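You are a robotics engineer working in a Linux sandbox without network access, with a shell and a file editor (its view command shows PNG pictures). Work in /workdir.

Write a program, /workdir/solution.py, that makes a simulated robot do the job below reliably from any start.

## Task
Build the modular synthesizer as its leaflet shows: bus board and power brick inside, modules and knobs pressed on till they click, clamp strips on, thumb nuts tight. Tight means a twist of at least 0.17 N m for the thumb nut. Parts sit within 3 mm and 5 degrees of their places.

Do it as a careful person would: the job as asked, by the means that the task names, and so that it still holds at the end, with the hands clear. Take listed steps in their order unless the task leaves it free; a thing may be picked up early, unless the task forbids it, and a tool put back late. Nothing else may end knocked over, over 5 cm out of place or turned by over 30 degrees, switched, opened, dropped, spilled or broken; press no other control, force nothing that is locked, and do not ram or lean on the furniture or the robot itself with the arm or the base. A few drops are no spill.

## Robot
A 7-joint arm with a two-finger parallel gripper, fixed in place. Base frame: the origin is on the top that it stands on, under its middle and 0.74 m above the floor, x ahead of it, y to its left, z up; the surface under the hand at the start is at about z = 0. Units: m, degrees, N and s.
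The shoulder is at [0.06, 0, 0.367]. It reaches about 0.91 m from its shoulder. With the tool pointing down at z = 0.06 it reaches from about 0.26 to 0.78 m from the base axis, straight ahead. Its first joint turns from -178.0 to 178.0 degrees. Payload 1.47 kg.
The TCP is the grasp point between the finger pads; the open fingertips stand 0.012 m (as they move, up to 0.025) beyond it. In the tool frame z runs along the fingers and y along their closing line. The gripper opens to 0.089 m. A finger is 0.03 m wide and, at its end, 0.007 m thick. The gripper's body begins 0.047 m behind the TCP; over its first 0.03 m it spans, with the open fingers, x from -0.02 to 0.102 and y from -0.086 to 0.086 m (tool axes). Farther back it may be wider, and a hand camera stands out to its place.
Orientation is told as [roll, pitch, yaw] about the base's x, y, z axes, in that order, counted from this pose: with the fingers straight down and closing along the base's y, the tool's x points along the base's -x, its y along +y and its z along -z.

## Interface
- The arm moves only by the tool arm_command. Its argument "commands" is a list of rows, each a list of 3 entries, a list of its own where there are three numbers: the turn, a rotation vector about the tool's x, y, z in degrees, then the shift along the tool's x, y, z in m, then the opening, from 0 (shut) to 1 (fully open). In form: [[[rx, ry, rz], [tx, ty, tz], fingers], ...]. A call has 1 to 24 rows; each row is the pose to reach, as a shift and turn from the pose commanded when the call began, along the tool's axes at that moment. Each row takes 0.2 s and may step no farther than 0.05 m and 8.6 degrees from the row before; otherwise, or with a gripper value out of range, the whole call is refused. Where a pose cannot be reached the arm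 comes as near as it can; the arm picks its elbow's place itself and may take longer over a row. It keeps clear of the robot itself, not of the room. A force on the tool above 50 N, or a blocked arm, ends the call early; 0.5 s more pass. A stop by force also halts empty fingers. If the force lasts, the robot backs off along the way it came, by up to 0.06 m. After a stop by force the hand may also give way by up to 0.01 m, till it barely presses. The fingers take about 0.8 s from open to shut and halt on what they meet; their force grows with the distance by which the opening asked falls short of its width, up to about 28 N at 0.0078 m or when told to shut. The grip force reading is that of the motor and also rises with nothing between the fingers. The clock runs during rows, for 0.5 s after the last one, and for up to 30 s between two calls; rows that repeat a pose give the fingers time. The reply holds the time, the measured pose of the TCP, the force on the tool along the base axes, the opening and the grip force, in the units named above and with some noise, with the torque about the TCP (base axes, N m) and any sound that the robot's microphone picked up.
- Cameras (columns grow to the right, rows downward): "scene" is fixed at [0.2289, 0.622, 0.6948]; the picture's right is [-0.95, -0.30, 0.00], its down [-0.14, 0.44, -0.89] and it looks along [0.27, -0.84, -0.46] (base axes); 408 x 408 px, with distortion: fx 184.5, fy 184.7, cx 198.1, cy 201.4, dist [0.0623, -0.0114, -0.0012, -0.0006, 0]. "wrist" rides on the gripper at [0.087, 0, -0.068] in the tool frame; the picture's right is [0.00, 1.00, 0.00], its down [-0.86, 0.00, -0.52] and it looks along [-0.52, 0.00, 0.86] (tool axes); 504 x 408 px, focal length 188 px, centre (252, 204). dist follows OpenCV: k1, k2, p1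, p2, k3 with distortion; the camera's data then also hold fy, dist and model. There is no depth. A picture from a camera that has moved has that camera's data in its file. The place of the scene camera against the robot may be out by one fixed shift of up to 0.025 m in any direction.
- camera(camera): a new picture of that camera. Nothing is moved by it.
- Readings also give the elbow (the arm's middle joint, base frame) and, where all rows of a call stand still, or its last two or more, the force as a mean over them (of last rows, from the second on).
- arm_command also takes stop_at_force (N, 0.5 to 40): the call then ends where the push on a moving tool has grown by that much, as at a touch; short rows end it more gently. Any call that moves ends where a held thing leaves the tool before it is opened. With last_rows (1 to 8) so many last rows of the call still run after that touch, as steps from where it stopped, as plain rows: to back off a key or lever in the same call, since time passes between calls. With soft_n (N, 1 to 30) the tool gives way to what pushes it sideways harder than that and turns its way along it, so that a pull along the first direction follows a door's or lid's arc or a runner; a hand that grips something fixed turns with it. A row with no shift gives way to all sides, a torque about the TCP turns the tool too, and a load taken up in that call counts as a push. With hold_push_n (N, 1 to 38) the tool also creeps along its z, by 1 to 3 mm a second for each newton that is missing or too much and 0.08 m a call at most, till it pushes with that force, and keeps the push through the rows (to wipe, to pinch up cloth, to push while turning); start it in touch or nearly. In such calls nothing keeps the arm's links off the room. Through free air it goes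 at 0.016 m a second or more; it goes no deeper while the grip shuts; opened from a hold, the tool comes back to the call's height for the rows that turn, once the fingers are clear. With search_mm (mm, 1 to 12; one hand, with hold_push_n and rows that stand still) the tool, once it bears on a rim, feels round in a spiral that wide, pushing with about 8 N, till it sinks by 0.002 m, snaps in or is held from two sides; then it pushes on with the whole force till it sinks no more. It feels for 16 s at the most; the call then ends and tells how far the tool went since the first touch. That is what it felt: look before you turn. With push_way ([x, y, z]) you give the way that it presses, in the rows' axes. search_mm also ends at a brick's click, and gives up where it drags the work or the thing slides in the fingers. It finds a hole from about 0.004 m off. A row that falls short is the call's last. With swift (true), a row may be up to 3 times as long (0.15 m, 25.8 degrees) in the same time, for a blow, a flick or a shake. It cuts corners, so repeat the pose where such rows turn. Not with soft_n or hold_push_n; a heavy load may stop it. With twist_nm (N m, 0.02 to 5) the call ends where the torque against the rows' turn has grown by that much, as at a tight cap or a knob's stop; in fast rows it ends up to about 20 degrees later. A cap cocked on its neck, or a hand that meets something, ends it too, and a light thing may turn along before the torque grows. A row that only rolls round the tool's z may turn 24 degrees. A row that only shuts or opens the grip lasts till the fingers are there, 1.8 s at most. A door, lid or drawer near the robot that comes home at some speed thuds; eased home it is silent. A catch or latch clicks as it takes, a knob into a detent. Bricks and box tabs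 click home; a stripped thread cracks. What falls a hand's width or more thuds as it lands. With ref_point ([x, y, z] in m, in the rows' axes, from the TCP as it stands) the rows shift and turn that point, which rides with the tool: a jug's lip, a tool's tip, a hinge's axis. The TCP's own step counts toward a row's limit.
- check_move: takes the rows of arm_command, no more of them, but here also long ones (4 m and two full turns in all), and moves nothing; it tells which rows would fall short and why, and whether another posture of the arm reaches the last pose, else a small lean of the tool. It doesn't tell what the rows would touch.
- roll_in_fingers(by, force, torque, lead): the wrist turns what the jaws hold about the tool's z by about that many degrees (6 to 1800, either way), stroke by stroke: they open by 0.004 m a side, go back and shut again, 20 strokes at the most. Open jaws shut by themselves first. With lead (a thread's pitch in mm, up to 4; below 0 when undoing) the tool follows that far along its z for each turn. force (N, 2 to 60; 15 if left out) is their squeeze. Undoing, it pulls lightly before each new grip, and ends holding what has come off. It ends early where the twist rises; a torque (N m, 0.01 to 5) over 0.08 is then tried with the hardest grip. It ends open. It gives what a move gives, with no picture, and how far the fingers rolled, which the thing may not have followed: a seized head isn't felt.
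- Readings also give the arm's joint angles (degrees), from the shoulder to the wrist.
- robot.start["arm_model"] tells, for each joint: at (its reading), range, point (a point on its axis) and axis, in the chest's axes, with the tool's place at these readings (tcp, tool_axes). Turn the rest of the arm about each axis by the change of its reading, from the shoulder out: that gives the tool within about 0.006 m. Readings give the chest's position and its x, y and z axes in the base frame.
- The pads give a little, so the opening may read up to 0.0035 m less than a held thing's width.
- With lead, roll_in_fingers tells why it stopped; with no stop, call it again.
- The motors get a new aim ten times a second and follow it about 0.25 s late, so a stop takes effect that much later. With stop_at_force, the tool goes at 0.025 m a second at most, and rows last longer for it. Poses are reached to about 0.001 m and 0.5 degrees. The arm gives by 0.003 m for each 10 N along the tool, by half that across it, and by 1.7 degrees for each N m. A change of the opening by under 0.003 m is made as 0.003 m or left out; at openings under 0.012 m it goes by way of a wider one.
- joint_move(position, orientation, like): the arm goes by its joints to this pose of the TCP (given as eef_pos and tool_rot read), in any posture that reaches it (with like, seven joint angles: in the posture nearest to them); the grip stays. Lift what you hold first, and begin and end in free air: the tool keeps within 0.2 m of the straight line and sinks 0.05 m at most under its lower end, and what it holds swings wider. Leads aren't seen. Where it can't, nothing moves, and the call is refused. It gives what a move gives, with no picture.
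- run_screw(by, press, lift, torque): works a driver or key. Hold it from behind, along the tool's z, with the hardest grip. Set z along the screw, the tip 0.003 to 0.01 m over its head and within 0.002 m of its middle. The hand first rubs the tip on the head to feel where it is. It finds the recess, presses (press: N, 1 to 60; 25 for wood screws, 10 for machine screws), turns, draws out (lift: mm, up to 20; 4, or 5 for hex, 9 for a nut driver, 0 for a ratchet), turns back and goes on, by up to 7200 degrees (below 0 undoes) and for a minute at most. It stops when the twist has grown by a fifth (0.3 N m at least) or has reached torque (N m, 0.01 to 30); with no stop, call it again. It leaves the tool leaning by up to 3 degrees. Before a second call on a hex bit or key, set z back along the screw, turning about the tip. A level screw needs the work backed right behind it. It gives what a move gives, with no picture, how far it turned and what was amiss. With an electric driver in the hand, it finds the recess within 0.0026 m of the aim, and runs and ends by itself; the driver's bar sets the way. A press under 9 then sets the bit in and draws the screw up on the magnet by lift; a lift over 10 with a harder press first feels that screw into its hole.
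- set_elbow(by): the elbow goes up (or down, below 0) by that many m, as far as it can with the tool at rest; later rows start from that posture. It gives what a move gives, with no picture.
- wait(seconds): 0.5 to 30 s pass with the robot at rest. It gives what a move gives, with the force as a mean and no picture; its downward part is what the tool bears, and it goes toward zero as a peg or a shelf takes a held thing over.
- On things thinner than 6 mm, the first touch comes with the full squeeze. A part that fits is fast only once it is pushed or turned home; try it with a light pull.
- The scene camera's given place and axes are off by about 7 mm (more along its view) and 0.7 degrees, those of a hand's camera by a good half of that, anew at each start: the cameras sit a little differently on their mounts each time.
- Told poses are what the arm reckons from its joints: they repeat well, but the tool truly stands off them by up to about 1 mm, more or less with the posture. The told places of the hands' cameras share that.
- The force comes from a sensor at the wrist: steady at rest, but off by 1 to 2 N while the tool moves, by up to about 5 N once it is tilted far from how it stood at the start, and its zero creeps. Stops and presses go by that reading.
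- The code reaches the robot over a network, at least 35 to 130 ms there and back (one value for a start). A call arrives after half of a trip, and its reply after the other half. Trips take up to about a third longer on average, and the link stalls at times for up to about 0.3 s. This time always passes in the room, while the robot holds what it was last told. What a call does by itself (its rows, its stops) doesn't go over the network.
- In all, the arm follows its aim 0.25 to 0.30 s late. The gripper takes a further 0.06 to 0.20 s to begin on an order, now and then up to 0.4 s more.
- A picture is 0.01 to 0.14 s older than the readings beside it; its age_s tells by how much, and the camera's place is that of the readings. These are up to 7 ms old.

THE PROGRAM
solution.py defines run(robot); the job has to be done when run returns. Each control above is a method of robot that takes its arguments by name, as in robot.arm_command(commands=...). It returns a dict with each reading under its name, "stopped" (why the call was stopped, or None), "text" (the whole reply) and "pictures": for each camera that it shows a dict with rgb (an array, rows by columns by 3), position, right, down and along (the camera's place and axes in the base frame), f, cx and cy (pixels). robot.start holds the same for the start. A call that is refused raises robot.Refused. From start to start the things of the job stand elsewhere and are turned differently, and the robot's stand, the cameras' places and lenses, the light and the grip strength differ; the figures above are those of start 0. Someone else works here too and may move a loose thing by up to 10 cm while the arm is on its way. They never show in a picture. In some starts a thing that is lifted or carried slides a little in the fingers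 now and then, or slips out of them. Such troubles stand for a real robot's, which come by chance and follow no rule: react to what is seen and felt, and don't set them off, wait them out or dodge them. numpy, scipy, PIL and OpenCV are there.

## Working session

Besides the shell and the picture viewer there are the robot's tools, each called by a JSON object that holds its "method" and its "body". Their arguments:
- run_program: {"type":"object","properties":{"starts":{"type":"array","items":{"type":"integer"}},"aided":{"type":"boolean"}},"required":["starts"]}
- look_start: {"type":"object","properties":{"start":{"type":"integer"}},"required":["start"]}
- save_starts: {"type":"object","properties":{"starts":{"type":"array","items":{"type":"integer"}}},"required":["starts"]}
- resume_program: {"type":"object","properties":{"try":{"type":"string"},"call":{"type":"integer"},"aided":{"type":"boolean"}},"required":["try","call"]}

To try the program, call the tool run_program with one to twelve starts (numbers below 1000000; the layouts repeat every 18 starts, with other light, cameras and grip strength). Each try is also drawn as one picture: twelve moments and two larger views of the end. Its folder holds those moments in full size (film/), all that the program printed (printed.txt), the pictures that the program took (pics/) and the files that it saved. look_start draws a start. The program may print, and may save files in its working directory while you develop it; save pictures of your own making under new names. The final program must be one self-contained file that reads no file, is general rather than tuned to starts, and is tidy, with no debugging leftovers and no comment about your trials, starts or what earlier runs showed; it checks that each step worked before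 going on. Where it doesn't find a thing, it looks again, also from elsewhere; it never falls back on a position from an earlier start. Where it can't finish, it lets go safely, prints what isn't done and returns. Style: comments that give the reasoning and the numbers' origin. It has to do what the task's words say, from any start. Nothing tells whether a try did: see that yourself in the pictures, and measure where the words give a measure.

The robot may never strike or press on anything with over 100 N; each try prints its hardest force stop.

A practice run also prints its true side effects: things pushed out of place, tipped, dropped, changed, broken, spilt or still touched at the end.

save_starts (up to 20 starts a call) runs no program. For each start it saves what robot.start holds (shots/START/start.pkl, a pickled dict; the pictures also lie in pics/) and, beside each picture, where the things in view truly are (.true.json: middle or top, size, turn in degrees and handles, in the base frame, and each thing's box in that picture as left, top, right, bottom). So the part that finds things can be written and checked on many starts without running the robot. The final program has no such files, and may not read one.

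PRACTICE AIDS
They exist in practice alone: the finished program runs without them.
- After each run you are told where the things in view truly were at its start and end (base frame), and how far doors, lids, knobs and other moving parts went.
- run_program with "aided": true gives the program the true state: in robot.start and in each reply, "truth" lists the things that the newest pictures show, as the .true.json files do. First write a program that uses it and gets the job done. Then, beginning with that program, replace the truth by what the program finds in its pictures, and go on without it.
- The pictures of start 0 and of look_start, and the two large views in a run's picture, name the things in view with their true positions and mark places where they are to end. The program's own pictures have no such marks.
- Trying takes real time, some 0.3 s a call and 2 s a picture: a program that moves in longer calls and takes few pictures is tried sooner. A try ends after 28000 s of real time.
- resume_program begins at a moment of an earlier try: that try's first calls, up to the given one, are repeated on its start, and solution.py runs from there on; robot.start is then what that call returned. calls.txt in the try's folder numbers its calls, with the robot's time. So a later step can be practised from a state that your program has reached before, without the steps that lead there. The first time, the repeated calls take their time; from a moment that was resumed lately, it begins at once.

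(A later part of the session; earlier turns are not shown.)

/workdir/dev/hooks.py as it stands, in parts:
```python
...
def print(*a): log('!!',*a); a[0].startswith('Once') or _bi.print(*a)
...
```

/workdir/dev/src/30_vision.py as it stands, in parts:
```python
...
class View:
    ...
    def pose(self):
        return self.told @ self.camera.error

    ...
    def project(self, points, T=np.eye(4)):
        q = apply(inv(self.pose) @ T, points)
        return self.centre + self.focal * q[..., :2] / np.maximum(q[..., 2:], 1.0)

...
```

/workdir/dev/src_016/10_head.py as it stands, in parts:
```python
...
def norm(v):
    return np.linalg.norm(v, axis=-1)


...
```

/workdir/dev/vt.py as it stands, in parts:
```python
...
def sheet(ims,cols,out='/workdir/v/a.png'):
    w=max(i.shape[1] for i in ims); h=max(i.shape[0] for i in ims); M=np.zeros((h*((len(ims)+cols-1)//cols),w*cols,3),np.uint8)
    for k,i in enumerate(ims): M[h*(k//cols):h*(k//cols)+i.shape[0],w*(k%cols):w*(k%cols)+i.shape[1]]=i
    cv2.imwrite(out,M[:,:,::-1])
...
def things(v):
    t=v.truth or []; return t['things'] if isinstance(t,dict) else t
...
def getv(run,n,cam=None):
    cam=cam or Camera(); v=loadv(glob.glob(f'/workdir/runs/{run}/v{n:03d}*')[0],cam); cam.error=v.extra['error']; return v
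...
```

```bash
cd /workdir; cat dev/src/50_job.py
```

```text
# ----------------------------------------------------------------------------------------------
# The job
# ----------------------------------------------------------------------------------------------

STANDOFF = shift(z=-32)     # back along the tool from a grasp: the fingers are above any handle
LEANS = (0, 10, -10, 18, -18, 25, -25, 32, -32, 39, -39, 46, -46, 55, 67, 79, 90)
STEEP_LEANS = (50, 55, 45, 60, -30, -25, 0)     # to turn a fallen part; beyond -32 the camera meets the table
STEEPEST = 62               # at this lean the gripper's body is about to meet the table
RELEASE = 5.0               # how much wider than a part the jaws open to let it go
THREAD_PITCH = 1.0          # of the M6 studs
TWIST = 0.24                # N m; the task asks for 0.17 at least
TRIES = 14                  # a part that lies on its head needs three even if all goes well

# A hold taken with a lean: the tool's pose in the part's frame, and the openings before and after.
Grasp = namedtuple("Grasp", "tool opening width")


def grasp_of(hold, lean, play):
    """A leaning finger leads with one corner: that stays at the hold's depth, and it moves toward
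    the middle of the handle as the lean grows."""
    slant = np.radians(lean)
    ahead = turn(z=hold.heading)[:3, 0] * np.cos(slant) * lean / 50
    tips = hold.spot + FINGER_HALF_WIDTH * (abs(np.sin(slant)) * UP + ahead)
    tool = shift(*tips) @ hand(hold.heading, lean) @ shift(z=-tip_reach(hold.width))
    return Grasp(tool, hold.width + play, hold.width)


def set_down(shape, tool, opening):
    """The lie and the pose in which a held thing is left on a table at the origin, so that it or a
    finger just touches. `tool` is told in the thing's frame. A fallen one is turned a step toward
    upright, if the hand can lean that far and leaves it only a short way to drop. A tumbled one is
    turned till the hand leans by 55 degrees; the last 35 it falls by itself."""
    lies, righting = shape.part.lies, shape.righting
    if shape.tilts:
        righting = turn(*max(tilt_of(tool @ DOWN) - 55, 0) * unit(np.cross(UP, tool[:3, 2])))
    for lie, T in [(lies[lies.index(shape) - 1], righting)] * (shape is not shape.part) + [(shape, np.eye(4))]:
        T = shift(*-apply(T, shape.height / 2 * UP)) @ T
        T = shift(z=-min(lowest(T, shape.bulk), lowest(T @ tool, gripper_blocks(opening)))) @ T
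        if lie is shape or lowest(T, shape.bulk) < 8 and tilt_of(T @ tool @ DOWN) < STEEPEST:
            return lie, T


class Builder:
    def __init__(self, robot):
        self.arm = Arm(robot)
        self.scene = Scene(self.arm)
        self.grasp = None       # the grasp on the arm's load

    # -- planning

    def best_of(self, places, tool, opening, least, others=None):
        """Of the places for a part, the one where the hand at `tool` on it has the most room and
        the easiest wrist; None if it has less room than `least` or no reach at each of them."""
        arm, options = self.arm, []
        for place in places:
            T = place @ tool
            room = self.scene.room(T, gripper_blocks(opening), others)
            if room > least and tilt_of(T @ DOWN) < STEEPEST:
                options.append((abs(arm.kin.roll(T)) / 45 - min(room, 5), place))
        for _, place in sorted(options, key=lambda option: option[0]):
            if arm.kin.reaches(place @ tool) and arm.kin.reaches(place @ tool @ STANDOFF):
                return place
        return None

    def grasps(self, shape, place, others, turning):
        """Ways to take a thing at this place, best first: its pose as taken, the grasp, and the
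        room that is asked for the hand. If `turning`, only those fit to set it down less fallen."""
        def awkward(way):
            lean, hold = way
            return max(abs(lean), round(tilt_of(place @ hand(hold.heading, lean) @ DOWN)) - 5) + hold.poor

        ways = list(product(STEEP_LEANS, shape.holds)) if turning else sorted(product(LEANS, shape.holds), key=awkward)
        for (least, play), (lean, hold) in product(((1.5, 10), (0.3, 6)), ways):
            grasp = grasp_of(hold, lean, play)
            if shape.symmetry and clearance(grasp.tool, gripper_blocks(grasp.opening), np.eye(4), shape.bulk) < 0:
                continue
            if not turning or set_down(shape, grasp.tool, hold.width + RELEASE)[0] is not shape:
                origin = self.best_of([place @ spin for spin in shape.spins()], grasp.tool, grasp.opening, least, others)
                if origin is not None:
                    yield origin, grasp, least

    def plans(self, thing, seat):
        """Ways to move the thing, best first: its pose as taken, the grasp, and the turn with
        which it goes into the seat. That is None where it has to be set down and taken anew."""
        shape, target = thing.shape, self.scene.seat_pose(seat)
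        places = [target @ spin for spin in shape.spins() if shape is seat.shape]
        others = [other for other in self.scene.loose if other is not thing]
        makeshifts = []
        for turning in [True] * (shape is not seat.shape and not shape.tilts) + [False]:
            for origin, grasp, least in self.grasps(shape, thing.pose, others, turning):
                place = self.best_of(places, grasp.tool, grasp.width + RELEASE, least, others)
                if place is None:
                    makeshifts.append((origin, grasp, None))
                else:
                    yield origin, grasp, inv(target) @ place
        yield from makeshifts

    # -- taking and carrying

    def take(self, thing, origin, grasp):
        arm, scene, shape = self.arm, self.scene, thing.shape
        thing.pose = origin
        arm.opening = grasp.opening
        if not arm.travel(origin @ grasp.tool @ STANDOFF):
            raise Trouble(f"the hand did not get over the {shape.name}")
        found = scene.confirm(thing, scene.snap()) and thing.shape is shape
        if not found or gap(thing.pose, origin)[0] > 8 or gap(thing.pose, origin)[1] > 12:
            raise Trouble(f"the {shape.name} is not where it was")
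        goal = thing.pose @ grasp.tool
        arm.through([goal @ STANDOFF, goal @ shift(z=-18), goal, goal], (48, 48, 3, 3), stop_at_force=4)
        if gap(arm.tool, goal)[0] < 2.5:
            if arm.stopped:     # closing lengthens the fingers by up to 2 mm
                arm.through([arm.aim @ shift(z=-2)])
            arm.grip(0)
        if abs(arm.width - grasp.width) > 2.5:
            arm.grip(grasp.opening)
            arm.through([arm.aim @ STANDOFF])
            scene.lose(thing)
            raise Trouble(f"the fingers did not get hold of the {shape.name}")
        # The jaws centre and square the part; how it stands between them is what was seen.
        seen = inv(arm.tool) @ thing.pose @ grasp.tool
        scene.loose.remove(thing)
        self.grasp, arm.load = grasp, Thing(shape, shift(seen[0, 3], 0, seen[2, 3]) @ inv(grasp.tool))
        arm.clicks = 0

    def is_fast(self):
        """Tries the load with a light pull: the arm gives by 3 mm at 10 N, and no part weighs 3 N."""
        arm = self.arm
        arm.through([shift(z=3) @ arm.aim] * 3)
        fast = arm.force[2] < -4.5
        arm.through([shift(z=-3) @ arm.aim])
        return fast

    def check_load(self, before):
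        """Notices a load that has left the fingers since the tool was at `before`. The stop comes
        late, so the load is to be looked for some 50 mm back along the way."""
        arm, load = self.arm, self.arm.load
        if arm.width < self.grasp.width - 3:
            arm.load = None
            back = (before - arm.tool)[:2, 3]
            below = shift(*unit(back) * min(norm(back), 50)) @ levelled(arm.tool @ load.pose)
            self.scene.lose(Thing(load.shape.part, at_height(below, self.scene.floor_under(below[:3, 3]))))
            raise Trouble(f"the {load.shape.name} slipped out of the fingers")

    def measure_load(self, view):
        """Finds how the load now stands in the fingers. One picture does not tell a shift along the
        line of sight, so the load is taken to have slid straight down, and a long one to have swung."""
        arm, load = self.arm, self.arm.load
        T = arm.tool @ load.pose
        pivot = levelled(inv(load.pose) @ shift(z=tip_reach(arm.width) - 5) @ DOWN)
        options = [(fit([view], load.shape, T, (0.5, 0.2, 0.3, 0.2, 0.5, 0.3), 2, pivot), 0.06)]
        slips = ((2, 0.7, 0.03), (2, 8, 0)) if load.shape.radius > 50 else ((0.5, 0.5, 0.03),)
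        for sunk, (aside, swing, bonus) in product((0, 4, 8), slips):
            slack = (aside, 0.3, 3, 0.3, swing, 0.5)
            options.append((fit([view], load.shape, shift(z=-sunk) @ T, slack, 4, pivot), bonus))
        # The less a fit assumes, the likelier it is.
        T = max(options, key=lambda option: view.support(load.shape, option[0]) + option[1])[0]
        load.pose = inv(arm.tool) @ T
        return view.behind([(T, load.shape.bulk)])

    def carry(self, place):
        """Carries the load over this place. True if it got there."""
        arm, before = self.arm, self.arm.tool
        arrived = arm.travel(arm.overhead(place @ inv(arm.load.pose)))
        if not arrived:     # empty jaws need a moment to shut
            arm.send([arm.aim] * 4)
        self.check_load(before)
        return arrived

    def aim_at(self, seat, spin):
        """Carries the load over the seat and measures both there. Gives the tool's pose for the seat."""
        arm, scene = self.arm, self.scene
        for _ in range(6):
            if self.carry(scene.seat_pose(seat, seat.proud) @ spin) and scene.track_case(self.measure_load(scene.snap())):
                goal = scene.seat_pose(seat, seat.proud) @ spin @ inv(arm.load.pose)
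                if gap(goal, arm.tool)[1] < 3:
                    return goal
        raise Trouble(f"the {seat.shape.name} could not be brought over its seat")

    def let_go(self):
        """Opens and backs off. Gives the thing as it was left."""
        arm = self.arm
        thing = Thing(arm.load.shape, arm.tool @ arm.load.pose)
        arm.grip(self.grasp.width + RELEASE)
        arm.load = None
        self.scene.lose(thing)
        arm.through([arm.aim @ STANDOFF] * 2)
        return thing

    def put(self, seat, spin):
        """Sets the load into the seat. It is in if it comes to rest well down its guides. A nut or
        knob that stops early bears on the end of its stud or shaft, and is felt onto it. A nut has
        so short a way down its stud that the height alone does not tell, so it is always felt."""
        arm = self.arm
        for attempt in range(4):
            goal = self.aim_at(seat, spin)
            touched = arm.lower(goal, seat.guided + 9, 6)
            early = arm.tool[2, 3] - goal[2, 3]
            doubtful = seat.shape is NUT or early > 1.5 and (attempt or seat.shape is KNOB)
            if touched and doubtful and early < seat.guided + 5:
                arm.send([arm.aim] * 4, hold_push_n=8, search_mm=4, push_way=(-UP @ arm.aim[:3, :3]).tolist())
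            self.check_load(goal)
            if touched and arm.tool[2, 3] - goal[2, 3] < min(seat.guided / 2, 4):
                return self.let_go()
        raise Trouble(f"the {seat.shape.name} does not go into its seat")

    def bare_places(self):
        """Poses for the load on bare spots round the case where it can also be taken up again."""
        arm, scene, shape = self.arm, self.scene, self.arm.load.shape
        tool, opening = inv(arm.load.pose), self.grasp.width + RELEASE
        lie, left = set_down(shape, tool, opening)
        spots = [grounded(scene.bench @ shift(x, y)) for x in range(-260, 301, 40) for y in range(-200, 241, 40)]
        # The hand leans most freely in the middle of the arm's reach.
        for spot in sorted(spots, key=lambda T: abs(arm.kin.polar(T)[0] - 470) + gap(T, arm.tool)[0]):
            turned = [spot @ turn(z=yaw) for yaw in range(0, 360, 90 if shape.radius > 30 else 45)]
            places = [shift(z=0.5) @ T @ left for T in turned
                      if scene.is_bare(T, lie) and any(self.grasps(lie, T, None, lie is not lie.part))]
            place = self.best_of(places, tool, opening, 0)
            if place is not None:
                yield place

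    def park(self):
        """Sets the load down where it can be taken anew. An early touch shows that a spot is taken,
        unless it comes as early at the next spot: then the load hangs lower than was thought."""
        arm, expected = self.arm, 0
        for place in islice(self.bare_places(), 4):
            goal = place @ inv(arm.load.pose)
            if self.carry(place):
                arm.lower(goal, 15 + 25 * (arm.load.shape is not arm.load.shape.part), 5)
                self.check_load(goal)
                early = arm.tool[2, 3] - goal[2, 3]
                if early < 7 or abs(early - expected) < 3:
                    return self.let_go()
                expected = early
        raise Trouble("there is no free spot")

    # -- taking a part home

    def upright_over(self, place, tool, opening):
        place = self.best_of([levelled(place) @ turn(z=yaw) for yaw in range(0, 360, 15)], tool, opening, -np.inf)
        if place is None:
            raise Trouble("a pose is out of reach")
        return place @ tool

    def press(self, seat):
        """Pushes on the part's top with shut fingertips, harder and harder till it clicks; held by
        its sides it would slip first."""
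        arm, scene = self.arm, self.scene
        if arm.clicks:      # it has gone home already
            return
        top = scene.seat_pose(seat, seat.proud + seat.shape.height)
        goal = self.upright_over(top, shift(z=tip_reach(0)) @ hand(0), 0)
        if gap(at_height(goal, arm.aim[2, 3]), arm.aim)[0] < 3 and tilt_of(arm.aim @ DOWN) < 1.5:
            goal = shift(*goal[:3, 3]) @ pose(levelled(arm.aim @ DOWN)[:3, :3]) @ DOWN
        else:
            arm.travel(shift(z=15) @ goal)
        arm.grip(0)
        if not arm.lower(goal, 5, 4) or arm.tool[2, 3] > goal[2, 3] + 3:
            arm.through([shift(z=25) @ arm.aim])
            raise Trouble(f"the {seat.shape.name} does not stand at the height of its seat")
        for force in (15, 23, 30, 38):
            if not arm.clicks:
                arm.send([arm.aim] * 7, hold_push_n=force)
        for _ in range(3):      # each mm adds 3.3 N, and push fits take up to 45 N
            if not arm.clicks and not arm.stopped:
                arm.send([shift(z=-1) @ arm.aim] * 3)
        arm.through([shift(z=40) @ arm.aim])
        if not arm.clicks:
            raise Trouble(f"the {seat.shape.name} did not click")

    def tighten(self, seat):
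        """Takes the nut with an upright hand on the stud's axis and rolls it down the thread."""
        arm, scene = self.arm, self.scene
        grasp = grasp_of(NUT.holds[0], 0, 8)
        goal = self.upright_over(scene.seat_pose(seat, seat.proud), grasp.tool, grasp.opening)
        arm.opening = grasp.opening
        arm.travel(goal @ STANDOFF)
        on_case = inv(scene.case.pose) @ goal
        if not scene.track_case(scene.snap()):
            raise Trouble("the case has moved")
        goal = scene.case.pose @ on_case
        if not arm.through([goal @ STANDOFF, goal, goal], stop_at_force=4):
            arm.through([arm.aim @ STANDOFF])
            raise Trouble("the fingers did not get down to the nut")
        # The nut has six turns to go, and a call makes about three.
        tight = any("torque" in str(arm.call("roll_in_fingers", by=1080, torque=TWIST, lead=THREAD_PITCH)["stopped"])
                    for _ in range(4))
        arm.through([arm.aim @ STANDOFF] * 2)
        if not tight:
            raise Trouble("the nut does not come tight")
        if not scene.sits(seat, scene.snap()):
            raise Trouble("the nut is tight but not down on the strip")

    # -- the whole

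    def bring(self, seat, choice):
        """Gets a part into the seat, by another plan for each choice. Gives the thing as it was
        left there, or None if it had to be taken in a way that does not suit the seat."""
        arm, scene = self.arm, self.scene
        place = scene.seat_pose(seat)
        thing = scene.locate(seat.shape, place[:3, 3])
        plans = list(islice(self.plans(thing, seat), choice + 1))
        if not plans:
            raise Trouble(f"there is no way to take the {seat.shape.name}")
        origin, grasp, spin = plans[-1]
        self.take(thing, origin, grasp)
        seated = any(gap(thing.pose, scene.seat_pose(other))[0] < other.proud + 5 for other in SEATS if other.shape is thing.shape)
        if seat.finish and seated and self.is_fast():
            left = self.let_go()
            if gap(thing.pose, place)[0] > seat.proud + 5:
                left.view = thing.view
                scene.visits += [left.centre] * TRIES
                raise Trouble(f"the {seat.shape.name} that was taken is fast in another seat")
            arm.clicks += 1
            return left
        if spin is None:
            self.park()
            return None
        left = self.put(seat, spin)
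        if not scene.sits(seat, scene.snap(), seat.proud):
            raise Trouble(f"the {seat.shape.name} is not seen in its seat")
        return left

    def finish(self, seat, thing):
        scene = self.scene
        scene.loose.remove(thing)       # the hand is to go for it, not to keep clear of it
        try:
            if seat.finish:
                getattr(self, seat.finish)(seat)
        except Trouble:
            scene.lose(thing)
            raise
        scene.set_built(scene.built + [seat])

    def install(self, seat):
        """Fills one seat. After any trouble it starts over from what the camera shows."""
        troubles = 0
        for _ in range(TRIES):
            try:
                if self.arm.load:
                    self.park()
                thing = self.bring(seat, troubles // 2)
                if thing:
                    self.finish(seat, thing)
                    return
            except Trouble as trouble:
                troubles += 1
                print(f"Once more: {trouble}.")
        raise Trouble(f"the {seat.shape.name} could not be fitted")

    def review(self, seats):
        """Looks the case over, and counts as loose again what is no longer in its seat."""
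        scene = self.scene
        view = scene.look(scene.case.centre, 190, yaw_of(scene.case.pose))
        for seat in seats:
            if seat in scene.built and not scene.sits(seat, view):
                scene.set_built([other for other in scene.built if other is not seat])
                scene.lose(Thing(seat.shape, scene.seat_pose(seat)))

    def build(self):
        scene = self.scene
        scene.find_case()
        scene.survey(list(dict.fromkeys(seat.shape for seat in SEATS)), NEAR_BY)
        for step in STEPS:
            for _ in range(3):
                for seat in step:
                    if seat not in scene.built:
                        self.install(seat)
                self.review(step)
                if all(seat in scene.built for seat in step):
                    break
            else:
                raise Trouble("a part does not stay in its seat")

    def retire(self):
        """Sets down what is still held and takes the hand clear."""
        arm = self.arm
        if arm.load:
            with suppress(Trouble):
                self.park()
        if arm.load:
            arm.lower(shift(z=-lowest(arm.aim @ arm.load.pose, arm.load.shape.bulk)) @ arm.aim, TRAVEL_HEIGHT, 4)
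            self.let_go()
        arm.through([arm.overhead(arm.aim, 2 * TRAVEL_HEIGHT)])


def run(robot):
    builder = Builder(robot)
    for action in (builder.build, builder.retire):
        try:
            action()
        except Trouble as trouble:
            print(f"Stopped: {trouble}.")
    left = [seat.shape.name for seat in SEATS if seat not in builder.scene.built]
    print("Not fitted: " + ", ".join(left) if left else "The synthesizer is built.")
```

```bash
cd /workdir; sed -n 275,350p dev/src/30_vision.py; cat dev/lg.sh; dev/lg.sh 017_start61 226 400 170
```

```text
    def plan(self, T, half, step):
        """The plane z = 0 of the frame T as if seen square on, and which of it is in sight."""
        x, y = (np.arange(-round(h / step), round(h / step) + 1) * step for h in half)
        points = np.stack(np.broadcast_arrays(x[None], y[:, None], 0.0), 2)
        coarse = points[::3, ::3]
        seen = self.shows(coarse.reshape(-1, 3), T).reshape(coarse.shape[:2]).astype(np.float32)
        seen = cv2.resize(seen, points.shape[1::-1]) > 0.99
        return self.sample(self.project(points, T)), seen, points


def fit(views, shape, T, slack, reach=3.0, pivot=np.eye(4), camera=None):
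    """Refines the pose T to match the edges in all views. `slack` holds how far it may be off along
    and about the axes of the pivot, a pose on the thing. With a camera, its error is fitted too.

    Blur and shine make a thing look up to half a pixel larger or smaller, which for a nut or knob
    would mean 5 mm in distance. So these may be magnified by about that much in each view."""
    slack = np.r_[slack, (6, 6, 6, 0.7, 0.7, 0.7) if camera else (), [0.5 if shape.barrels else 0.001] * len(views)]
    probes = np.eye(6) * 0.01
    change = np.zeros(len(slack))
    for span in np.r_[np.geomspace(reach, 1.5, 4 + int(reach)), 1.5, 1.5]:
        matches = [(view, *view.edges(shape, T, span)) for view in views]
        rows, misses, weights = [], [], []
        for own, (view, points, normal, found, clear) in zip(np.eye(len(views)), matches):
            pixels, whole = view.project(points, T), view.project(shape.samples[:, 0], T)
            zoom = ((pixels - whole.mean(0)) * normal).sum(1) / max(norm(whole.std(0)), 1)
            frames = [T @ pivot @ nudge(probe) @ inv(pivot) for probe in probes]
            if camera:
                frames += [view.pose @ nudge(-probe) @ inv(view.pose) @ T for probe in probes]
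            moves = [((view.project(points, F) - pixels) * normal).sum(1) / 0.01 for F in frames]
            rows.append(np.c_[np.transpose(moves), np.outer(zoom, own)])
            misses.append(((found - pixels) * normal).sum(1))
            weights.append(clear)
        J, miss, clear = np.concatenate(rows), np.concatenate(misses), np.concatenate(weights)
        step = np.zeros(len(slack))
        for scale in span * np.array([0.8, 0.5, 0.35]):
            weight = clear / (1 + ((miss - J @ step) / scale) ** 2) / scale ** 2
            step = np.linalg.solve(J.T * weight @ J + np.diag(slack ** -2.0),
                                   J.T @ (weight * miss) - change / slack ** 2)
        change[:-len(views)] += step[:-len(views)]
        T = T @ pivot @ nudge(step[:6]) @ inv(pivot)
        if camera:
            camera.error = camera.error @ nudge(step[6:12])
    return T


def pattern(shape, T, eye, level):
    """The edges of a thing at T as the eye sees them on this level, told in complex numbers: their
    places, their normals and their colour keys, and the spots of each paint. Of a thing that lies
    flat only the upper edges are taken, which look the same from anywhere."""
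    eye = eye if shape.tilts else apply(T, 1e5 * UP + (1, 2, 0))

    def mapped(points):
        rays = apply(T, points) - eye
        return (eye + rays * (level - eye[2]) / rays[:, 2:] - T[:3, 3])[:, :2] @ (1, 1j)

    rows = shape.seen_from(apply(inv(T), eye))
    if not shape.tilts:
        rows = rows[(np.abs(rows[:, 0, 2] - shape.top) < (13 if shape.barrels else 2.5)) & (np.abs(rows[:, 1, 2]) < 0.8)]
    places = mapped(rows[:, 0])
    normals = 1j * (mapped(rows[:, 0] + rows[:, 1]) - places)
    normals *= np.sign(((mapped(rows[:, 0] + rows[:, 2]) - places) * normals.conj()).real)
    paints = [mapped(shape.bare(spots, apply(inv(T), eye))) for _, spots in shape.paints]
    return places, normals, rows[:, 3], paints


def sightings(view, shape, centre, radius, ground, count):
    """Poses near `centre` at which the shape might rest on the height `ground`, best first.

    The picture is mapped on the level of the shape's upper edges. There those edges are a rigid
    pattern, so all places are tried at once by correlation, for one turn after the other."""
    level, size = ground + shape.top, norm(shape.samples[:, 0, :2]).max()
    step = max((view.pose[2, 3] - level) / view.focal, size / 60, radius / 160)
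    border, middle = int((size + 40 * bool(shape.tilts)) / step) + 2, int(radius / step)
    image, seen, grid = view.plan(shift(centre[0], centre[1], level), [(border + middle) * step] * 2, step)
    smooth = cv2.GaussianBlur(image, (0, 0), 0.7)
#!/bin/bash
# lg.sh run t0 t1 [width]
awk -v a=$2 -v b=$3 '$1+0>=a && $1+0<=b' runs/$1/log.txt | sed 's/  */ /g; s/\[ /[/g; s/out of reach, approached as far as the arm can/OOR/; s/thumb nut/nut/g' | cut -c1-${4:-200}
 226.4 #96 arm_5 [-236.9 -86.1 141.4 y90.3] F [-0.4, 0.2, 0.3] w 24.4 [-50 48 -24 82 22 55 100] 
 226.4 !! DROP red 3 of 12 [-236.9 -86.1 141.4 y90.3]
 227.8 #97 arm_2 [-236.6 -85.8 140.4 y90.3] F [-0.3, 0.0, -0.2] w 0.0 [-50 48 -24 82 22 55 100] 
 229.2 #98 arm_4 [-236.6 -85.8 140.4 y90.3] F [-0.5, -0.4, 0.1] w 0.0 [-50 48 -24 82 22 55 100] 
 229.2 !! LIES tilt 1 [-259.4 -110.7 27.8 y-8.6]
 229.2 !! Once more: the red module slipped out of the fingers.
 232.6 #99 arm_14 [-237.9 -117.5 185.8 y174.0 T0.6] F [-0.5, 0.1, -0.2] w 0.0 [-58 44 -10 77 8 59 27] 
 232.6 #100 v38 locate
 232.6 confirm red False [0.15] [-275.7 -117.0 4.9 y0.3] moved [0. 0.]
 232.6 note red/side/0.61[-183.8 -114.7 21.8 y-22.1 T68.5]
 245.4 #101 arm_6 [-106.5 -129.0 101.0 y163.4] F [-0.2, -0.2, -0.1] w 0.0 [-48 34 -10 111 9 36 43] 
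 245.4 #102 v39 locate
 245.4 confirm red/side/ False 38 [0.61, 0.14] [-183.8 -114.7 21.8 y-22.1 T68.5] moved [0. 0.]
 245.4 note red0.61[-99.8 -15.5 51.8 y0.1]
 263.9 #103 arm_7 [-41.6 -5.5 144.5 y-173.7] F [-0.5, -0.4, -0.1] w 0.0 [-56 11 -11 138 4 31 14] 
 263.9 #104 v40 locate
 263.9 confirm red False 39 [0.61, 0.02] [-99.8 -15.5 51.8 y0.1] moved [0. 0.]
 263.9 note red/side/0.61[30.4 -18.9 28.2 y89.7 T50.6]
 282.6 #105 arm_14 [9.7 11.4 90.0 y-87.4 T15.0] F [0.3, 0.4, -0.1] w 0.0 [-64 20 -2 135 -2 40 -66] 
 282.6 #106 v41 locate
 282.6 confirm red/side/ False 40 [0.61, 0.29] [30.4 -18.9 28.2 y89.7 T50.6] moved [0. 0.]
 282.6 note red/side/0.66[37.0 -37.7 32.4 y89.4 T51.9]
 300.8 #107 arm_5 [34.6 27.5 135.0 y-90.0 T0.3] F [-0.4, -0.1, 0.1] w 0.0 [-64 0 -3 155 0 25 -67] 
 300.8 #108 v42 locate
 300.8 confirm red/side/ False 41 [0.66, 0.34] [37.0 -37.7 32.4 y89.4 T51.9] moved [0. 0.]
 300.8 note
 321.5 #109 arm_20 [-265.4 -46.2 228.7 y-176.5] F [-0.5, 0.0, 0.1] w 0.0 [-63 42 -13 74 9 65 10] 
 321.5 #110 v43 survey
 328.8 #111 arm_18 [-3.9 -195.4 228.2 y-87.5 T0.3] F [-0.6, -0.4, 0.1] w 0.0 [-50 13 6 118 -2 49 -46] 
 328.8 #112 v44 survey
 336.8 #113 arm_20 [265.3 -51.8 228.0 y-0.7] F [-0.3, -0.5, -0.3] w 0.0 [-23 -44 1 170 1 54 -111] 
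 336.8 #114 v45 survey
 344.2 #115 arm_18 [-0.4 23.6 228.1 y-95.0] F [-0.5, -0.2, 0.0] w 0.0 [-57 -9 -12 144 -3 45 -61] 
 344.2 #116 v46 survey
 357.1 #117 arm_9 [195.1 167.2 221.3 y-97.1 T14.9] F [-0.4, -0.6, 0.0] w 0.0 [-90 -49 1 172 -1 72 -81] 
 357.1 #118 v47 survey
 361.9 #119 arm_8 [-3.3 174.9 228.2 y-88.0] F [-0.7, 0.0, -0.1] w 0.0 [-87 -14 -5 149 -2 45 -92] 
 361.9 #120 v48 survey
 367.2 #121 arm_9 [-252.1 174.8 228.4 y-88.6] F [-0.7, -0.3, 0.2] w 0.0 [-89 31 -3 91 2 58 -94] 
 367.2 #122 v49 survey
 373.3 #123 arm_12 [-253.5 -196.0 229.9 y-87.6] F [-0.8, -0.3, -0.3] w 0.0 [-60 57 0 46 0 76 -62] 
 373.3 #124 v50 survey
 380.7 #125 arm_16 [247.0 -196.1 227.4 y-89.8] F [-0.5, -0.2, 0.1] w 0.0 [-27 -10 10 145 3 44 -18] 
 380.7 #126 v51 survey
 380.7 survey blu0.97[-296.8 8.9 5.6 y0.1] yel0.98[-221.7 8.3 7.1 y0.1] gre0.97[-372.7 8.8 5.9 y-0.1] whi0.99[-372.7 -132.9 8.6 y-0.1] cla0.58[-287.7 -208.2 -0.8 y2.4 T36
 387.6 #127 arm_13 [-15.5 85.0 115.5 y-100.2] F [-0.5, -0.7, -0.2] w 0.0 [-62 9 -16 149 6 23 -72] 
 387.6 #128 v52 locate
 387.6 confirm red/side/ False 46 [0.68, 0.24] [-22.6 10.1 56.0 y-91.1 T53.6] moved [0. 0.]
 387.6 note
```

```bash
cd /workdir; cat dev/hooks.py dev/drop.py; cat dev/vt.py; cat dev/dv.py
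```

```text
# ---- development hooks (not part of the final program)
import pickle as _pk, time as _tm, functools as _ft, traceback as _tb, builtins as _bi, os as _os
np.set_printoptions(precision=2, suppress=True, linewidth=200)
_LOG=open('log.txt','a',buffering=1); _T0=_tm.time(); _S=dict(n=0,t=0,calls=0,scene=None)
def log(*a): _bi.print(f"{_S['t']:6.1f}",*a,file=_LOG)
def print(*a): log('!!',*a); a[0].startswith('Once') or _bi.print(*a)
_STD=('time_s','eef_pos','tool_rot','ft_force','moment','width','finger_force','joint angles','elbow','joints allow','chest','mean force')
def _p(T): return f"[{T[0,3]:.1f} {T[1,3]:.1f} {T[2,3]:.1f} y{yaw_of(T):.1f}"+(f" T{min(tilt_of(T),180-tilt_of(T)):.1f}" if 0.3<tilt_of(T)<179.7 else '')+"]"
def _c(T):
    sc=_S['scene']; return _p(inv(sc.case.pose)@T if sc and sc.case else T)
def _n(s): return s.name[:3]+('','/side/','/head/')[s.part.lies.index(s)]
_call=Arm.call
def _call2(self,control,**k):
    try: r=_call(self,control,**k)
    except Trouble as t: log('REFUSED',str(t)[:200]); raise
    _S['tr']=r.get('truth'); _S['tr']=_S['tr']['things'] if isinstance(_S['tr'],dict) else _S['tr']; _S['t']=r['time_s']; _S['calls']+=1
    ex=[l[:400 if control!='arm_command' else 160].replace('the force on the tool changed by as much as was asked','TOUCH').split('; the comm')[0] for l in r['text'].split('\n') if not l.startswith(_STD)]
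    log(f"   #{_S['calls']} {control[:4]}{len(k.get('commands',''))}",*[f'{a[:6]}={v}' for a,v in k.items() if a in('hold_push_n','search_mm')],_c(self.tool),'F',r['ft_force'],'w',round(self.width,1),self.joints.round().astype(int),' | '.join(ex)); return r
Arm.call=_call2
_snap=Scene.snap
def _snap2(self):
    _S['scene']=self; arm=self.arm; cam=arm.robot.camera; got={}
    class R:
        def camera(s,**k): got['r']=cam(**k); return got['r']
    real=arm.robot; arm.robot=R()
    try: v=_snap(self)
    finally: arm.robot=real
    _S['n']+=1; _S['calls']+=1; v.n=_S['n']; d=got['r']; p=dict(d['pictures']['wrist']); p['rgb']=cv2.imencode('.png',p['rgb'])[1]
    tag=_tb.extract_stack()[-2].name; tag=tag if tag!='look' else [f.name for f in _tb.extract_stack()[:-2] if f.name!='w'][-1]
    _pk.dump(dict(pic=p,tool=arm.tool,width=arm.width,tag=tag,truth=d.get('truth'),error=self.camera.error,case=self.case and self.case.pose,
        built=[SEATS.index(s) for s in self.built],loose=[(t.shape.name,t.pose) for t in self.loose],load=arm.load and (arm.load.shape.name,arm.load.pose)),open(f"v{v.n:03d}_{tag}.pkl",'wb'))
    tr=d.get('truth') or []; tr=tr['things'] if isinstance(tr,dict) else tr
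    odd=[f"{t['name']} tilt {t['tilt']} "+_c(shift(*np.array(t['centre'])*1000)@turn(z=t['yaw'])) for t in tr if t.get('tilt',0)>8 and 'centre' in t and t['name'].split()[-1] in('module','nut','knob','strip','brick','board') and (self.built or t['tilt']>50)]
    log(f"   #{_S['calls']} v{v.n} {tag}",*odd); return v
Scene.snap=_snap2
def _hook(cls,name,after):
    f=getattr(cls,name)
    def w(self,*a,**k):
        pre=after(self,None,*a) if after.__name__=='both' else None
        r=f(self,*a,**k); after(self,(r,pre),*a); return r
    setattr(cls,name,w)
_hook(Scene,'calibrate',lambda s,r,c: log('calibrated',s.camera.error[:3,3],turn_of(s.camera.error),_p(r[0])))
_hook(Scene,'survey',lambda s,r,*a: log('survey',*[f"{_n(t.shape)}{t.score:.2f}{_c(t.pose)}" for t in s.loose+list(s.trays.values())]))
_hook(Scene,'note',lambda s,r,v,shape,c,rad,*a: rad==160 and log('note',*[f"{_n(t.shape)}{t.score:.2f}{_c(t.pose)}" for t in s.loose if t.view is v]))
def both(s,r,t,v):
    if r is None: return t.pose,t.view
    log('confirm',_n(t.shape),r[0],getattr(r[1][1],'n',''),[round(float(x.support(t.shape,t.pose)),2) for x in (r[1][1],v) if x],_c(t.pose),'moved',np.round(gap(t.pose,r[1][0]),1))
_hook(Scene,'confirm',both)
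def both(s,r,v):
    if r is None: return s.case.pose
    log('case',r[0],round(float(v.support(s.case.shape,s.case.pose)),2),_p(s.case.pose))
_hook(Scene,'track_case',both)
def _sits(s,r,seat,v,proud=0):
    P=s.seat_pose(seat,proud); T=fit([v],seat.shape,P,(3,3,.7,.5,.5,3 if seat.shape.symmetry else .01),3); log('sits' if seat not in s.built else 'review',seat.shape.name,r[0],round(float(v.support(seat.shape,T)),2),_p(inv(P)@T))
_hook(Scene,'sits',_sits)
def both(s,r,v):
    L=s.arm.load
    if r is None: return L.pose
    D=L.pose@inv(r[1]); tip=np.array([0,0,20.]); log('load',L.shape.name,[round(float(v.support(L.shape,s.arm.tool@P)),2) for P in (r[1],L.pose)],apply(D,tip)-tip,turn_of(D))
_hook(Builder,'measure_load',both)
def both(s,r,goal,*a):
    if r: log('lowered',r[0],'off',s.tool[:3,3]-goal[:3,3])
_hook(Arm,'lower',both)
def both(s,r,t,origin,g):
    if r is None: log('take',_n(t.shape),'tool on part',_p(g.tool),'open',g.opening,'tool',_p(origin@g.tool))
_hook(Builder,'take',both)
def both(s,r,seat):
    log('=== done' if r else '=== install',seat.shape.name,np.round(seat.place),'real',round(_tm.time()-_T0),'cpu',round(_tm.process_time()))
_hook(Builder,'install',both)
_run=run
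def run(robot):
    try: _run(robot)
    except BaseException: log(_tb.format_exc()); raise

# ---- drop test: lets go of some parts on the way, skips the tightening
import random as _rnd
DROP_P=dict(bus=.5,pow=.6,red=.6,blu=.6,yel=.6,gre=.5,whi=.5,cla=.6,thu=.6,kno=.5)
LAST_STEP=3
STEPS=STEPS[:LAST_STEP]
_D=dict(seat=None,armed=False,carry=False,until=1e9,fails=0,dropped=False)
class _Fail(Exception): pass
class _End(Exception): pass
_inst=Builder.install
def _install(self,seat):
    if _D['seat'] is None: _rnd.seed(int(self.scene.camera.error[0,3]*1e4))
    _D.update(seat=seat,armed=_rnd.random()<DROP_P[seat.shape.name[:3]],until=_S["t"]+330,dropped=False); t0=_S['t']
    try:
        _inst(self,seat)
        if _D['dropped']: log('!! RECOVERED',seat.shape.name,round(_S['t']-t0))
    except (Trouble,_Fail) as t:
        _D['until']=1e9; log('!! FAILED',seat.shape.name,t); _bi.print('FAILED',seat.shape.name); _D['fails']+=1
        if self.arm.load:
            with suppress(Trouble): self.park()
        if self.arm.load: self.let_go()
        if _D['fails']>=2: raise _End
        self.scene.set_built(self.scene.built+[seat])
    _D['until']=1e9
Builder.install=_install
Builder.review=lambda self,seats: None
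Builder.tighten=lambda self,seat: None
_call3=Arm.call
def _call4(self,control,**k):
    if _S['t']>_D['until']: raise _Fail('time')
    rows=k.get('commands',[])
    if _D['armed'] and _D['carry'] and len(rows)>=6:
        _D['armed']=False; _D['dropped']=True; n=_rnd.randrange(1,len(rows)-1); wide=(self.width+14)/FULL_OPENING
        k['commands']=[r[:2]+[wide if i>=n else r[2]] for i,r in enumerate(rows)][:n+2]
        _call3(self,control,**k); log('!! DROP',_n(self.load.shape),n,'of',len(rows),_c(self.tool))
        self.grip(0); self.send([self.aim]*4)
        for t in _S['tr'] or []:
            if t['name'].split()[-1]==self.load.shape.name.split()[-1] and t['name'][:3]==self.load.shape.name[:3] and 'centre' in t and (self.load.shape.symmetry or t.get('tilt',0)>8):
                log('!! LIES tilt',t.get('tilt'),_c(shift(*np.array(t['centre'])*1000)@turn(z=t['yaw'])))
        _D['b'].check_load(_D['from'])
    return _call3(self,control,**k)
Arm.call=_call4
_carry=Builder.carry
def _carry2(self,place):
    _D['carry']=True; _D['b']=self; _D['from']=self.arm.tool
    try: return _carry(self,place)
    finally: _D['carry']=False
Builder.carry=_carry2
_run2=run
def run(robot):
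    try: _run2(robot)
    except _End: _bi.print('ended')
import glob,pickle,time,json,sys
for _f in sorted(glob.glob('/workdir/dev/src/[0-9]*.py')): exec(compile(open(_f).read(),_f,'exec'))
np.set_printoptions(precision=2, suppress=True, linewidth=200)
def loadv(f,cam):
    d=pickle.load(open(f,'rb')); p=dict(d['pic']); p['rgb']=cv2.imdecode(p['rgb'],1)
    v=View(p,cam,d['tool'],d['width']); v.tag=d['tag']; v.truth=d.get('truth'); v.file=f; v.extra=d; return v
def loadrun(run,cam=None):
    cam=cam or Camera(); return [loadv(f,cam) for f in sorted(glob.glob(run+'/v[0-9]*.pkl'))],cam
def truth(start):
    tr={}
    for t in json.load(open(f'/workdir/shots/{start%18}/pics/000_scene.true.json'))['things']:
        tr.setdefault(t['name'].split()[0],[]).append(shift(*np.array(t['centre'])*1000)@turn(z=t['yaw'])@shift(z=-t['size'][2]*500))
    return tr
def draw(v,items,sc=3,crop=None,gam=1.4):
    im=cv2.resize((255*(v.image/255)**(1/gam)).astype(np.uint8),None,fx=sc,fy=sc,interpolation=cv2.INTER_CUBIC)
    for shape,T in items:
        P,n,f,c=v.edges(shape,T,2.0); u=v.project(P,T)
        for a,b,k in zip(u,f,c):
            good=k>0.5 and norm(a-b)<1
            cv2.circle(im,tuple(np.round(((a+0.5)*sc-0.5)*8).astype(int)),8,(0,255,255) if good else (255,0,255),-1,cv2.LINE_AA,3)
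    if crop:
        c=(v.project(np.array([0,0,items[0][0].top/2]),items[0][1])*sc).astype(int); im=cv2.getRectSubPix(im,crop,tuple(map(float,c)))
    return im
def sheet(ims,cols,out='/workdir/v/a.png'):
    w=max(i.shape[1] for i in ims); h=max(i.shape[0] for i in ims); M=np.zeros((h*((len(ims)+cols-1)//cols),w*cols,3),np.uint8)
    for k,i in enumerate(ims): M[h*(k//cols):h*(k//cols)+i.shape[0],w*(k%cols):w*(k%cols)+i.shape[1]]=i
    cv2.imwrite(out,M[:,:,::-1])
def geofit(make,g,obs,names,prior=1.5,iters=4):
    """fit geometry numbers g[names] of make(g) on obs=[(views,T,slack,cam)], alternating with poses"""
    g=dict(g); g0=dict(g)
    for it in range(iters):
        S=make(g); A=[];B=[]; Sd=[make({**g,n:g[n]+0.002}) for n in names]; H=np.eye(len(names))/prior**2; r=-np.array([g[n]-g0[n] for n in names])/prior**2
        for k,(views,T,slack,cam) in enumerate(obs):
            T=fit(views,S,T,slack,2.5,camera=cam); obs[k]=(views,T,slack,cam); Js=[];ms=[];ws=[]
            for v in views:
                P,n,f,c=v.edges(S,T,2.0); u=v.project(P,T); m=((f-u)*n).sum(1); eye=apply(inv(T),v.pose[:3,3])
                cols=[]
                for D in Sd:
                    Q=D.seen_from(eye)[:,0]; d=norm(P[:,None]-Q[None]); Q=Q[d.argmin(1)]; Q=np.where(d.min(1)[:,None]<0.02,Q,P)
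                    cols.append(((v.project(Q,T)-u)*n).sum(1)/0.002)
                for p in np.eye(6)*.01: cols.append(((v.project(P,T@nudge(p))-u)*n).sum(1)/.01)
                Js.append(np.stack(cols,1)); ms.append(m); ws.append(c/(1+(m/0.5)**2)/0.25)
            J,m,w=map(np.concatenate,(Js,ms,ws)); N=len(names); F=J.T*w@J; b=J.T@(w*m); F[N:,N:]+=np.diag(np.array(slack,float)**-2)
            K=F[:N,N:]@np.linalg.inv(F[N:,N:]); H+=F[:N,:N]-K@F[N:,:N]; r+=b[:N]-K@b[N:]
        st=np.linalg.solve(H,r)
        for n,s in zip(names,st): g[n]=round(float(g[n]+s),2)
    return g
def things(v):
    t=v.truth or []; return t['things'] if isinstance(t,dict) else t
def nm(s): return s.name[:3]+('','/side/','/head/')[s.part.lies.index(s)]
def pp(T): return f"[{T[0,3]:.1f} {T[1,3]:.1f} {T[2,3]:.1f} y{yaw_of(T):.0f} T{tilt_of(T):.0f}]"
def getv(run,n,cam=None):
    cam=cam or Camera(); v=loadv(glob.glob(f'/workdir/runs/{run}/v{n:03d}*')[0],cam); cam.error=v.extra['error']; return v
def scene_of(run,v):
    d=pickle.load(open('/workdir/shots/0/start.pkl','rb')); B=Builder(type('R',(),dict(start=d))); sc=B.scene; sc.camera=v.camera
    sc.bench=v.extra['case']; sc.case=Thing(CASE,sc.bench); sc.set_built([SEATS[k] for k in v.extra['built']])
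    for f in sorted(glob.glob(f'/workdir/runs/{run}/v0*survey.pkl'))[:3]:
        w=loadv(f,v.camera); sc.overviews.append(w)
        for x,y,_ in NEAR_BY:
            c=apply(w.extra['case'],(x,y,10))
            if norm(c[:2]-w.pose[:2,3])<220:
                for S in TRAYS:
                    for T,s in detect(w,S,c,110,1):
                        if s>SURE: sc.trays[S]=Thing(S,grounded(T),w,s)
    return B,sc
# dv.py run name n1 n2 ... : crops round the true place of a thing, with the best detection
exec(open('/workdir/dev/vt.py').read())
run,name=sys.argv[1:3]; ims=[]
for n in map(int,sys.argv[3:]):
    v=getv(run,n); c=[x for x in things(v) if name in x['name'] and 'centre' in x]; c=max(c,key=lambda x:x.get('tilt',0)) if c else None
    if c is None: print(n,'not in view'); continue
    p=np.array(c['centre'])*1000; d=norm(p-v.pose[:3,3]); sc=d/(62 if max(c['size'])>.06 else 30); print(n,v.tag,round(d),p,c['yaw'],c['tilt'])
    im=cv2.resize((255*(v.image/255)**(1/1.4)).astype(np.uint8),None,fx=sc,fy=sc,interpolation=cv2.INTER_CUBIC)
    ims.append(cv2.getRectSubPix(im,(500,460),tuple(map(float,v.project(p)*sc))))
sheet(ims,min(3,len(ims)))
```

```bash
cd /workdir; python3 dev/dv.py 017_start61 red 38 43 50; dev/lg.sh 017_start61 387 545 150 | grep -v arm_ | head -50
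```

```text
38 locate 243 [ 329. -611.   27.] 81.0 1
43 survey 297 [ 329. -611.   27.] 81.0 1
50 survey 328 [ 329. -611.   27.] 81.0 1
 387.6 #128 v52 locate
 387.6 confirm red/side/ False 46 [0.68, 0.24] [-22.6 10.1 56.0 y-91.1 T53.6] moved [0. 0.]
 387.6 note
 407.1 #130 v53 locate
 407.1 confirm red/side/ False 46 [0.66, 0.31] [83.3 -0.8 48.0 y180.0 T30.4] moved [0. 0.]
 407.1 note
 426.0 #132 v54 locate
 426.0 confirm red/side/ False 51 [0.62, 0.12] [305.6 -154.5 19.2 y91.4 T61.9] moved [0. 0.]
 426.0 note
 435.6 #134 v55 survey
 440.6 #136 v56 survey
 450.7 #138 v57 survey
 456.5 #140 join0 [222.1 -153.8 162.2 y-94.6 T0.4] F [-0.4, -0.4, 0.4] w 0.0 [-28 -6 6 155 0 31 -18] 
 457.7 #142 v58 survey
 463.3 #144 v59 survey
 469.8 #146 v60 survey
 475.7 #148 v61 survey
 480.4 #150 v62 survey
 486.2 #152 v63 survey
 492.4 #154 join0 [-71.1 -151.0 162.2 y-94.1] F [-0.3, -0.4, -0.3] w 0.0 [-54 24 1 115 -1 42 -49] 
 495.1 #157 join0 [-69.9 -153.1 162.9 y-94.1] F [-0.3, -0.3, -0.1] w 0.0 [-54 23 1 115 0 41 -49] 
 496.3 #159 v64 survey
 500.7 #161 v65 survey
 510.6 #163 v66 survey
 516.2 #165 v67 survey
 521.0 #167 v68 survey
 526.1 #169 v69 survey
 534.0 #171 v70 survey
 539.0 #173 v71 survey
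 544.1 #175 v72 survey
 544.1 survey blu0.97[-296.8 8.9 5.6 y0.1] yel0.98[-221.7 8.3 7.1 y0.1] gre0.97[-372.7 8.8 5.9 y-0.1] whi0.99[-372.7 -132.9 8.6 y-0.1] cla0.88[-15.9 -
 544.1 !! FAILED red module time
 544.1 === install blue module [-41. 0. 28.] real 942 cpu 266
```

View /workdir/v/a.png

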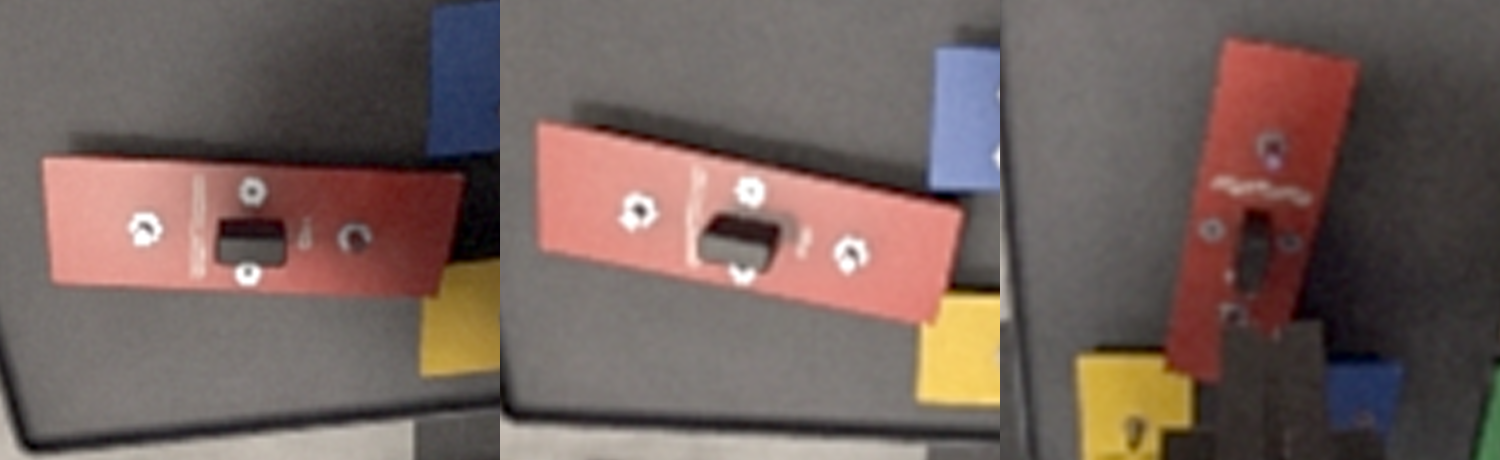

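```bash
cd /workdir; for r in 63 66 74; do dev/lg.sh 017_start$r 60 110 130 | grep -v arm_ | head -9; done; cat > /tmp/d3.py <<'E'
# d3.py name run:n ... crops round the true place
exec(open('/workdir/dev/vt.py').read())
name=sys.argv[1]; ims=[]
for a in sys.argv[2:]:
    run,n=a.split(':'); v=getv(run.replace('_','_start'),int(n)); c=[x for x in things(v) if name in x['name'] and 'centre' in x]; c=max(c,key=lambda x:x.get('tilt',0)) if c else None
    if c is None: print(n,'not in view'); continue
    p=np.array(c['centre'])*1000; d=norm(p-v.pose[:3,3]); sc=d/(max(c['size'])*1000*0.55+15); print(a,v.tag,round(d),p,c['yaw'],c['tilt'])
    im=cv2.resize((255*(v.image/255)**(1/1.4)).astype(np.uint8),None,fx=sc,fy=sc,interpolation=cv2.INTER_CUBIC)
    ims.append(cv2.getRectSubPix(im,(500,400),tuple(map(float,v.project(p)*sc))))
sheet(ims,min(3,len(ims)))
E
cp /tmp/d3.py dev/d3.py; ls runs/017_start63/v01* runs/017_start66/v01* runs/017_start74/v01* | tr '\n' ' ' | sed 's/runs.017_start//g'
```

```text
 65.3 !! DROP bus 2 of 11 [-12.9 -158.1 117.6 y-86.3]
 68.6 !! LIES tilt 15 [-12.9 -161.2 30.1 y4.9]
 68.6 !! Once more: the bus board slipped out of the fingers.
 70.1 #31 v12 locate
 70.1 confirm bus False [0.0] [-0.1 -206.4 0.1 y-176.3] moved [0. 0.]
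 70.1 note
 78.3 #33 v13 survey
 85.3 #35 v14 survey
 92.8 #37 v15 survey
 61.0 #25 v11 take
 61.0 confirm bus True 10 [0.73, 0.83] [-122.4 -288.8 5.2 y173.3 T10.4] moved [0.4 1. ]
 68.0 !! DROP bus 5 of 14 [-113.2 -138.7 119.0 y-92.1 T4.4]
 70.9 !! LIES tilt 20 [-131.4 -173.6 28.0 y1.4]
 70.9 !! Once more: the bus board slipped out of the fingers.
 72.4 #32 v12 locate
 72.4 confirm bus False [0.07] [-115.5 -184.8 0.0 y177.6] moved [0. 0.]
 72.4 note
 79.2 #34 v13 survey
 69.5 !! DROP bus 20 of 24 [-41.6 -63.9 124.1 y-156.3 T11.2]
 72.1 !! LIES tilt 8 [-51.7 -69.3 56.1 y106.4]
 72.1 !! Once more: the bus board slipped out of the fingers.
 73.5 #32 v12 locate
 73.5 confirm bus False [0.05] [-44.4 -109.7 0.1 y114.3] moved [0. 0.]
 73.5 note
 79.8 #34 v13 survey
 87.0 #36 v14 survey
 94.0 #38 v15 survey
63/v010_locate.pkl 63/v011_take.pkl 63/v012_locate.pkl 63/v013_survey.pkl 63/v014_survey.pkl 63/v015_survey.pkl 63/v016_survey.pkl 63/v017_survey.pkl 63/v018_survey.pkl 63/v019_survey.pkl 66/v010_locate.pkl 66/v011_take.pkl 66/v012_locate.pkl 66/v013_survey.pkl 66/v014_survey.pkl 66/v015_survey.pkl 66/v016_survey.pkl 66/v017_survey.pkl 66/v018_survey.pkl 66/v019_survey.pkl 74/v010_locate.pkl 74/v011_take.pkl 74/v012_locate.pkl 74/v013_survey.pkl 74/v014_survey.pkl 74/v015_survey.pkl 74/v016_survey.pkl 74/v017_survey.pkl 74/v018_survey.pkl 74/v019_survey.pkl 
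```

```bash
cd /workdir; python3 dev/d3.py bus 017_63:12 017_66:12 017_74:12 017_63:14 017_66:14 017_74:16
```

```text
017_63:12 locate 229 [595. -47.  30.] 141.0 15
017_66:12 locate 216 [ 393. -483.   28.] 91.0 20
017_74:12 locate 195 [ 523. -110.   56.] -119.0 9
017_63:14 survey 301 [595. -47.  30.] 141.0 15
017_66:14 survey 326 [ 393. -483.   28.] 91.0 20
017_74:16 survey 251 [ 524. -110.   56.] -119.0 0
```

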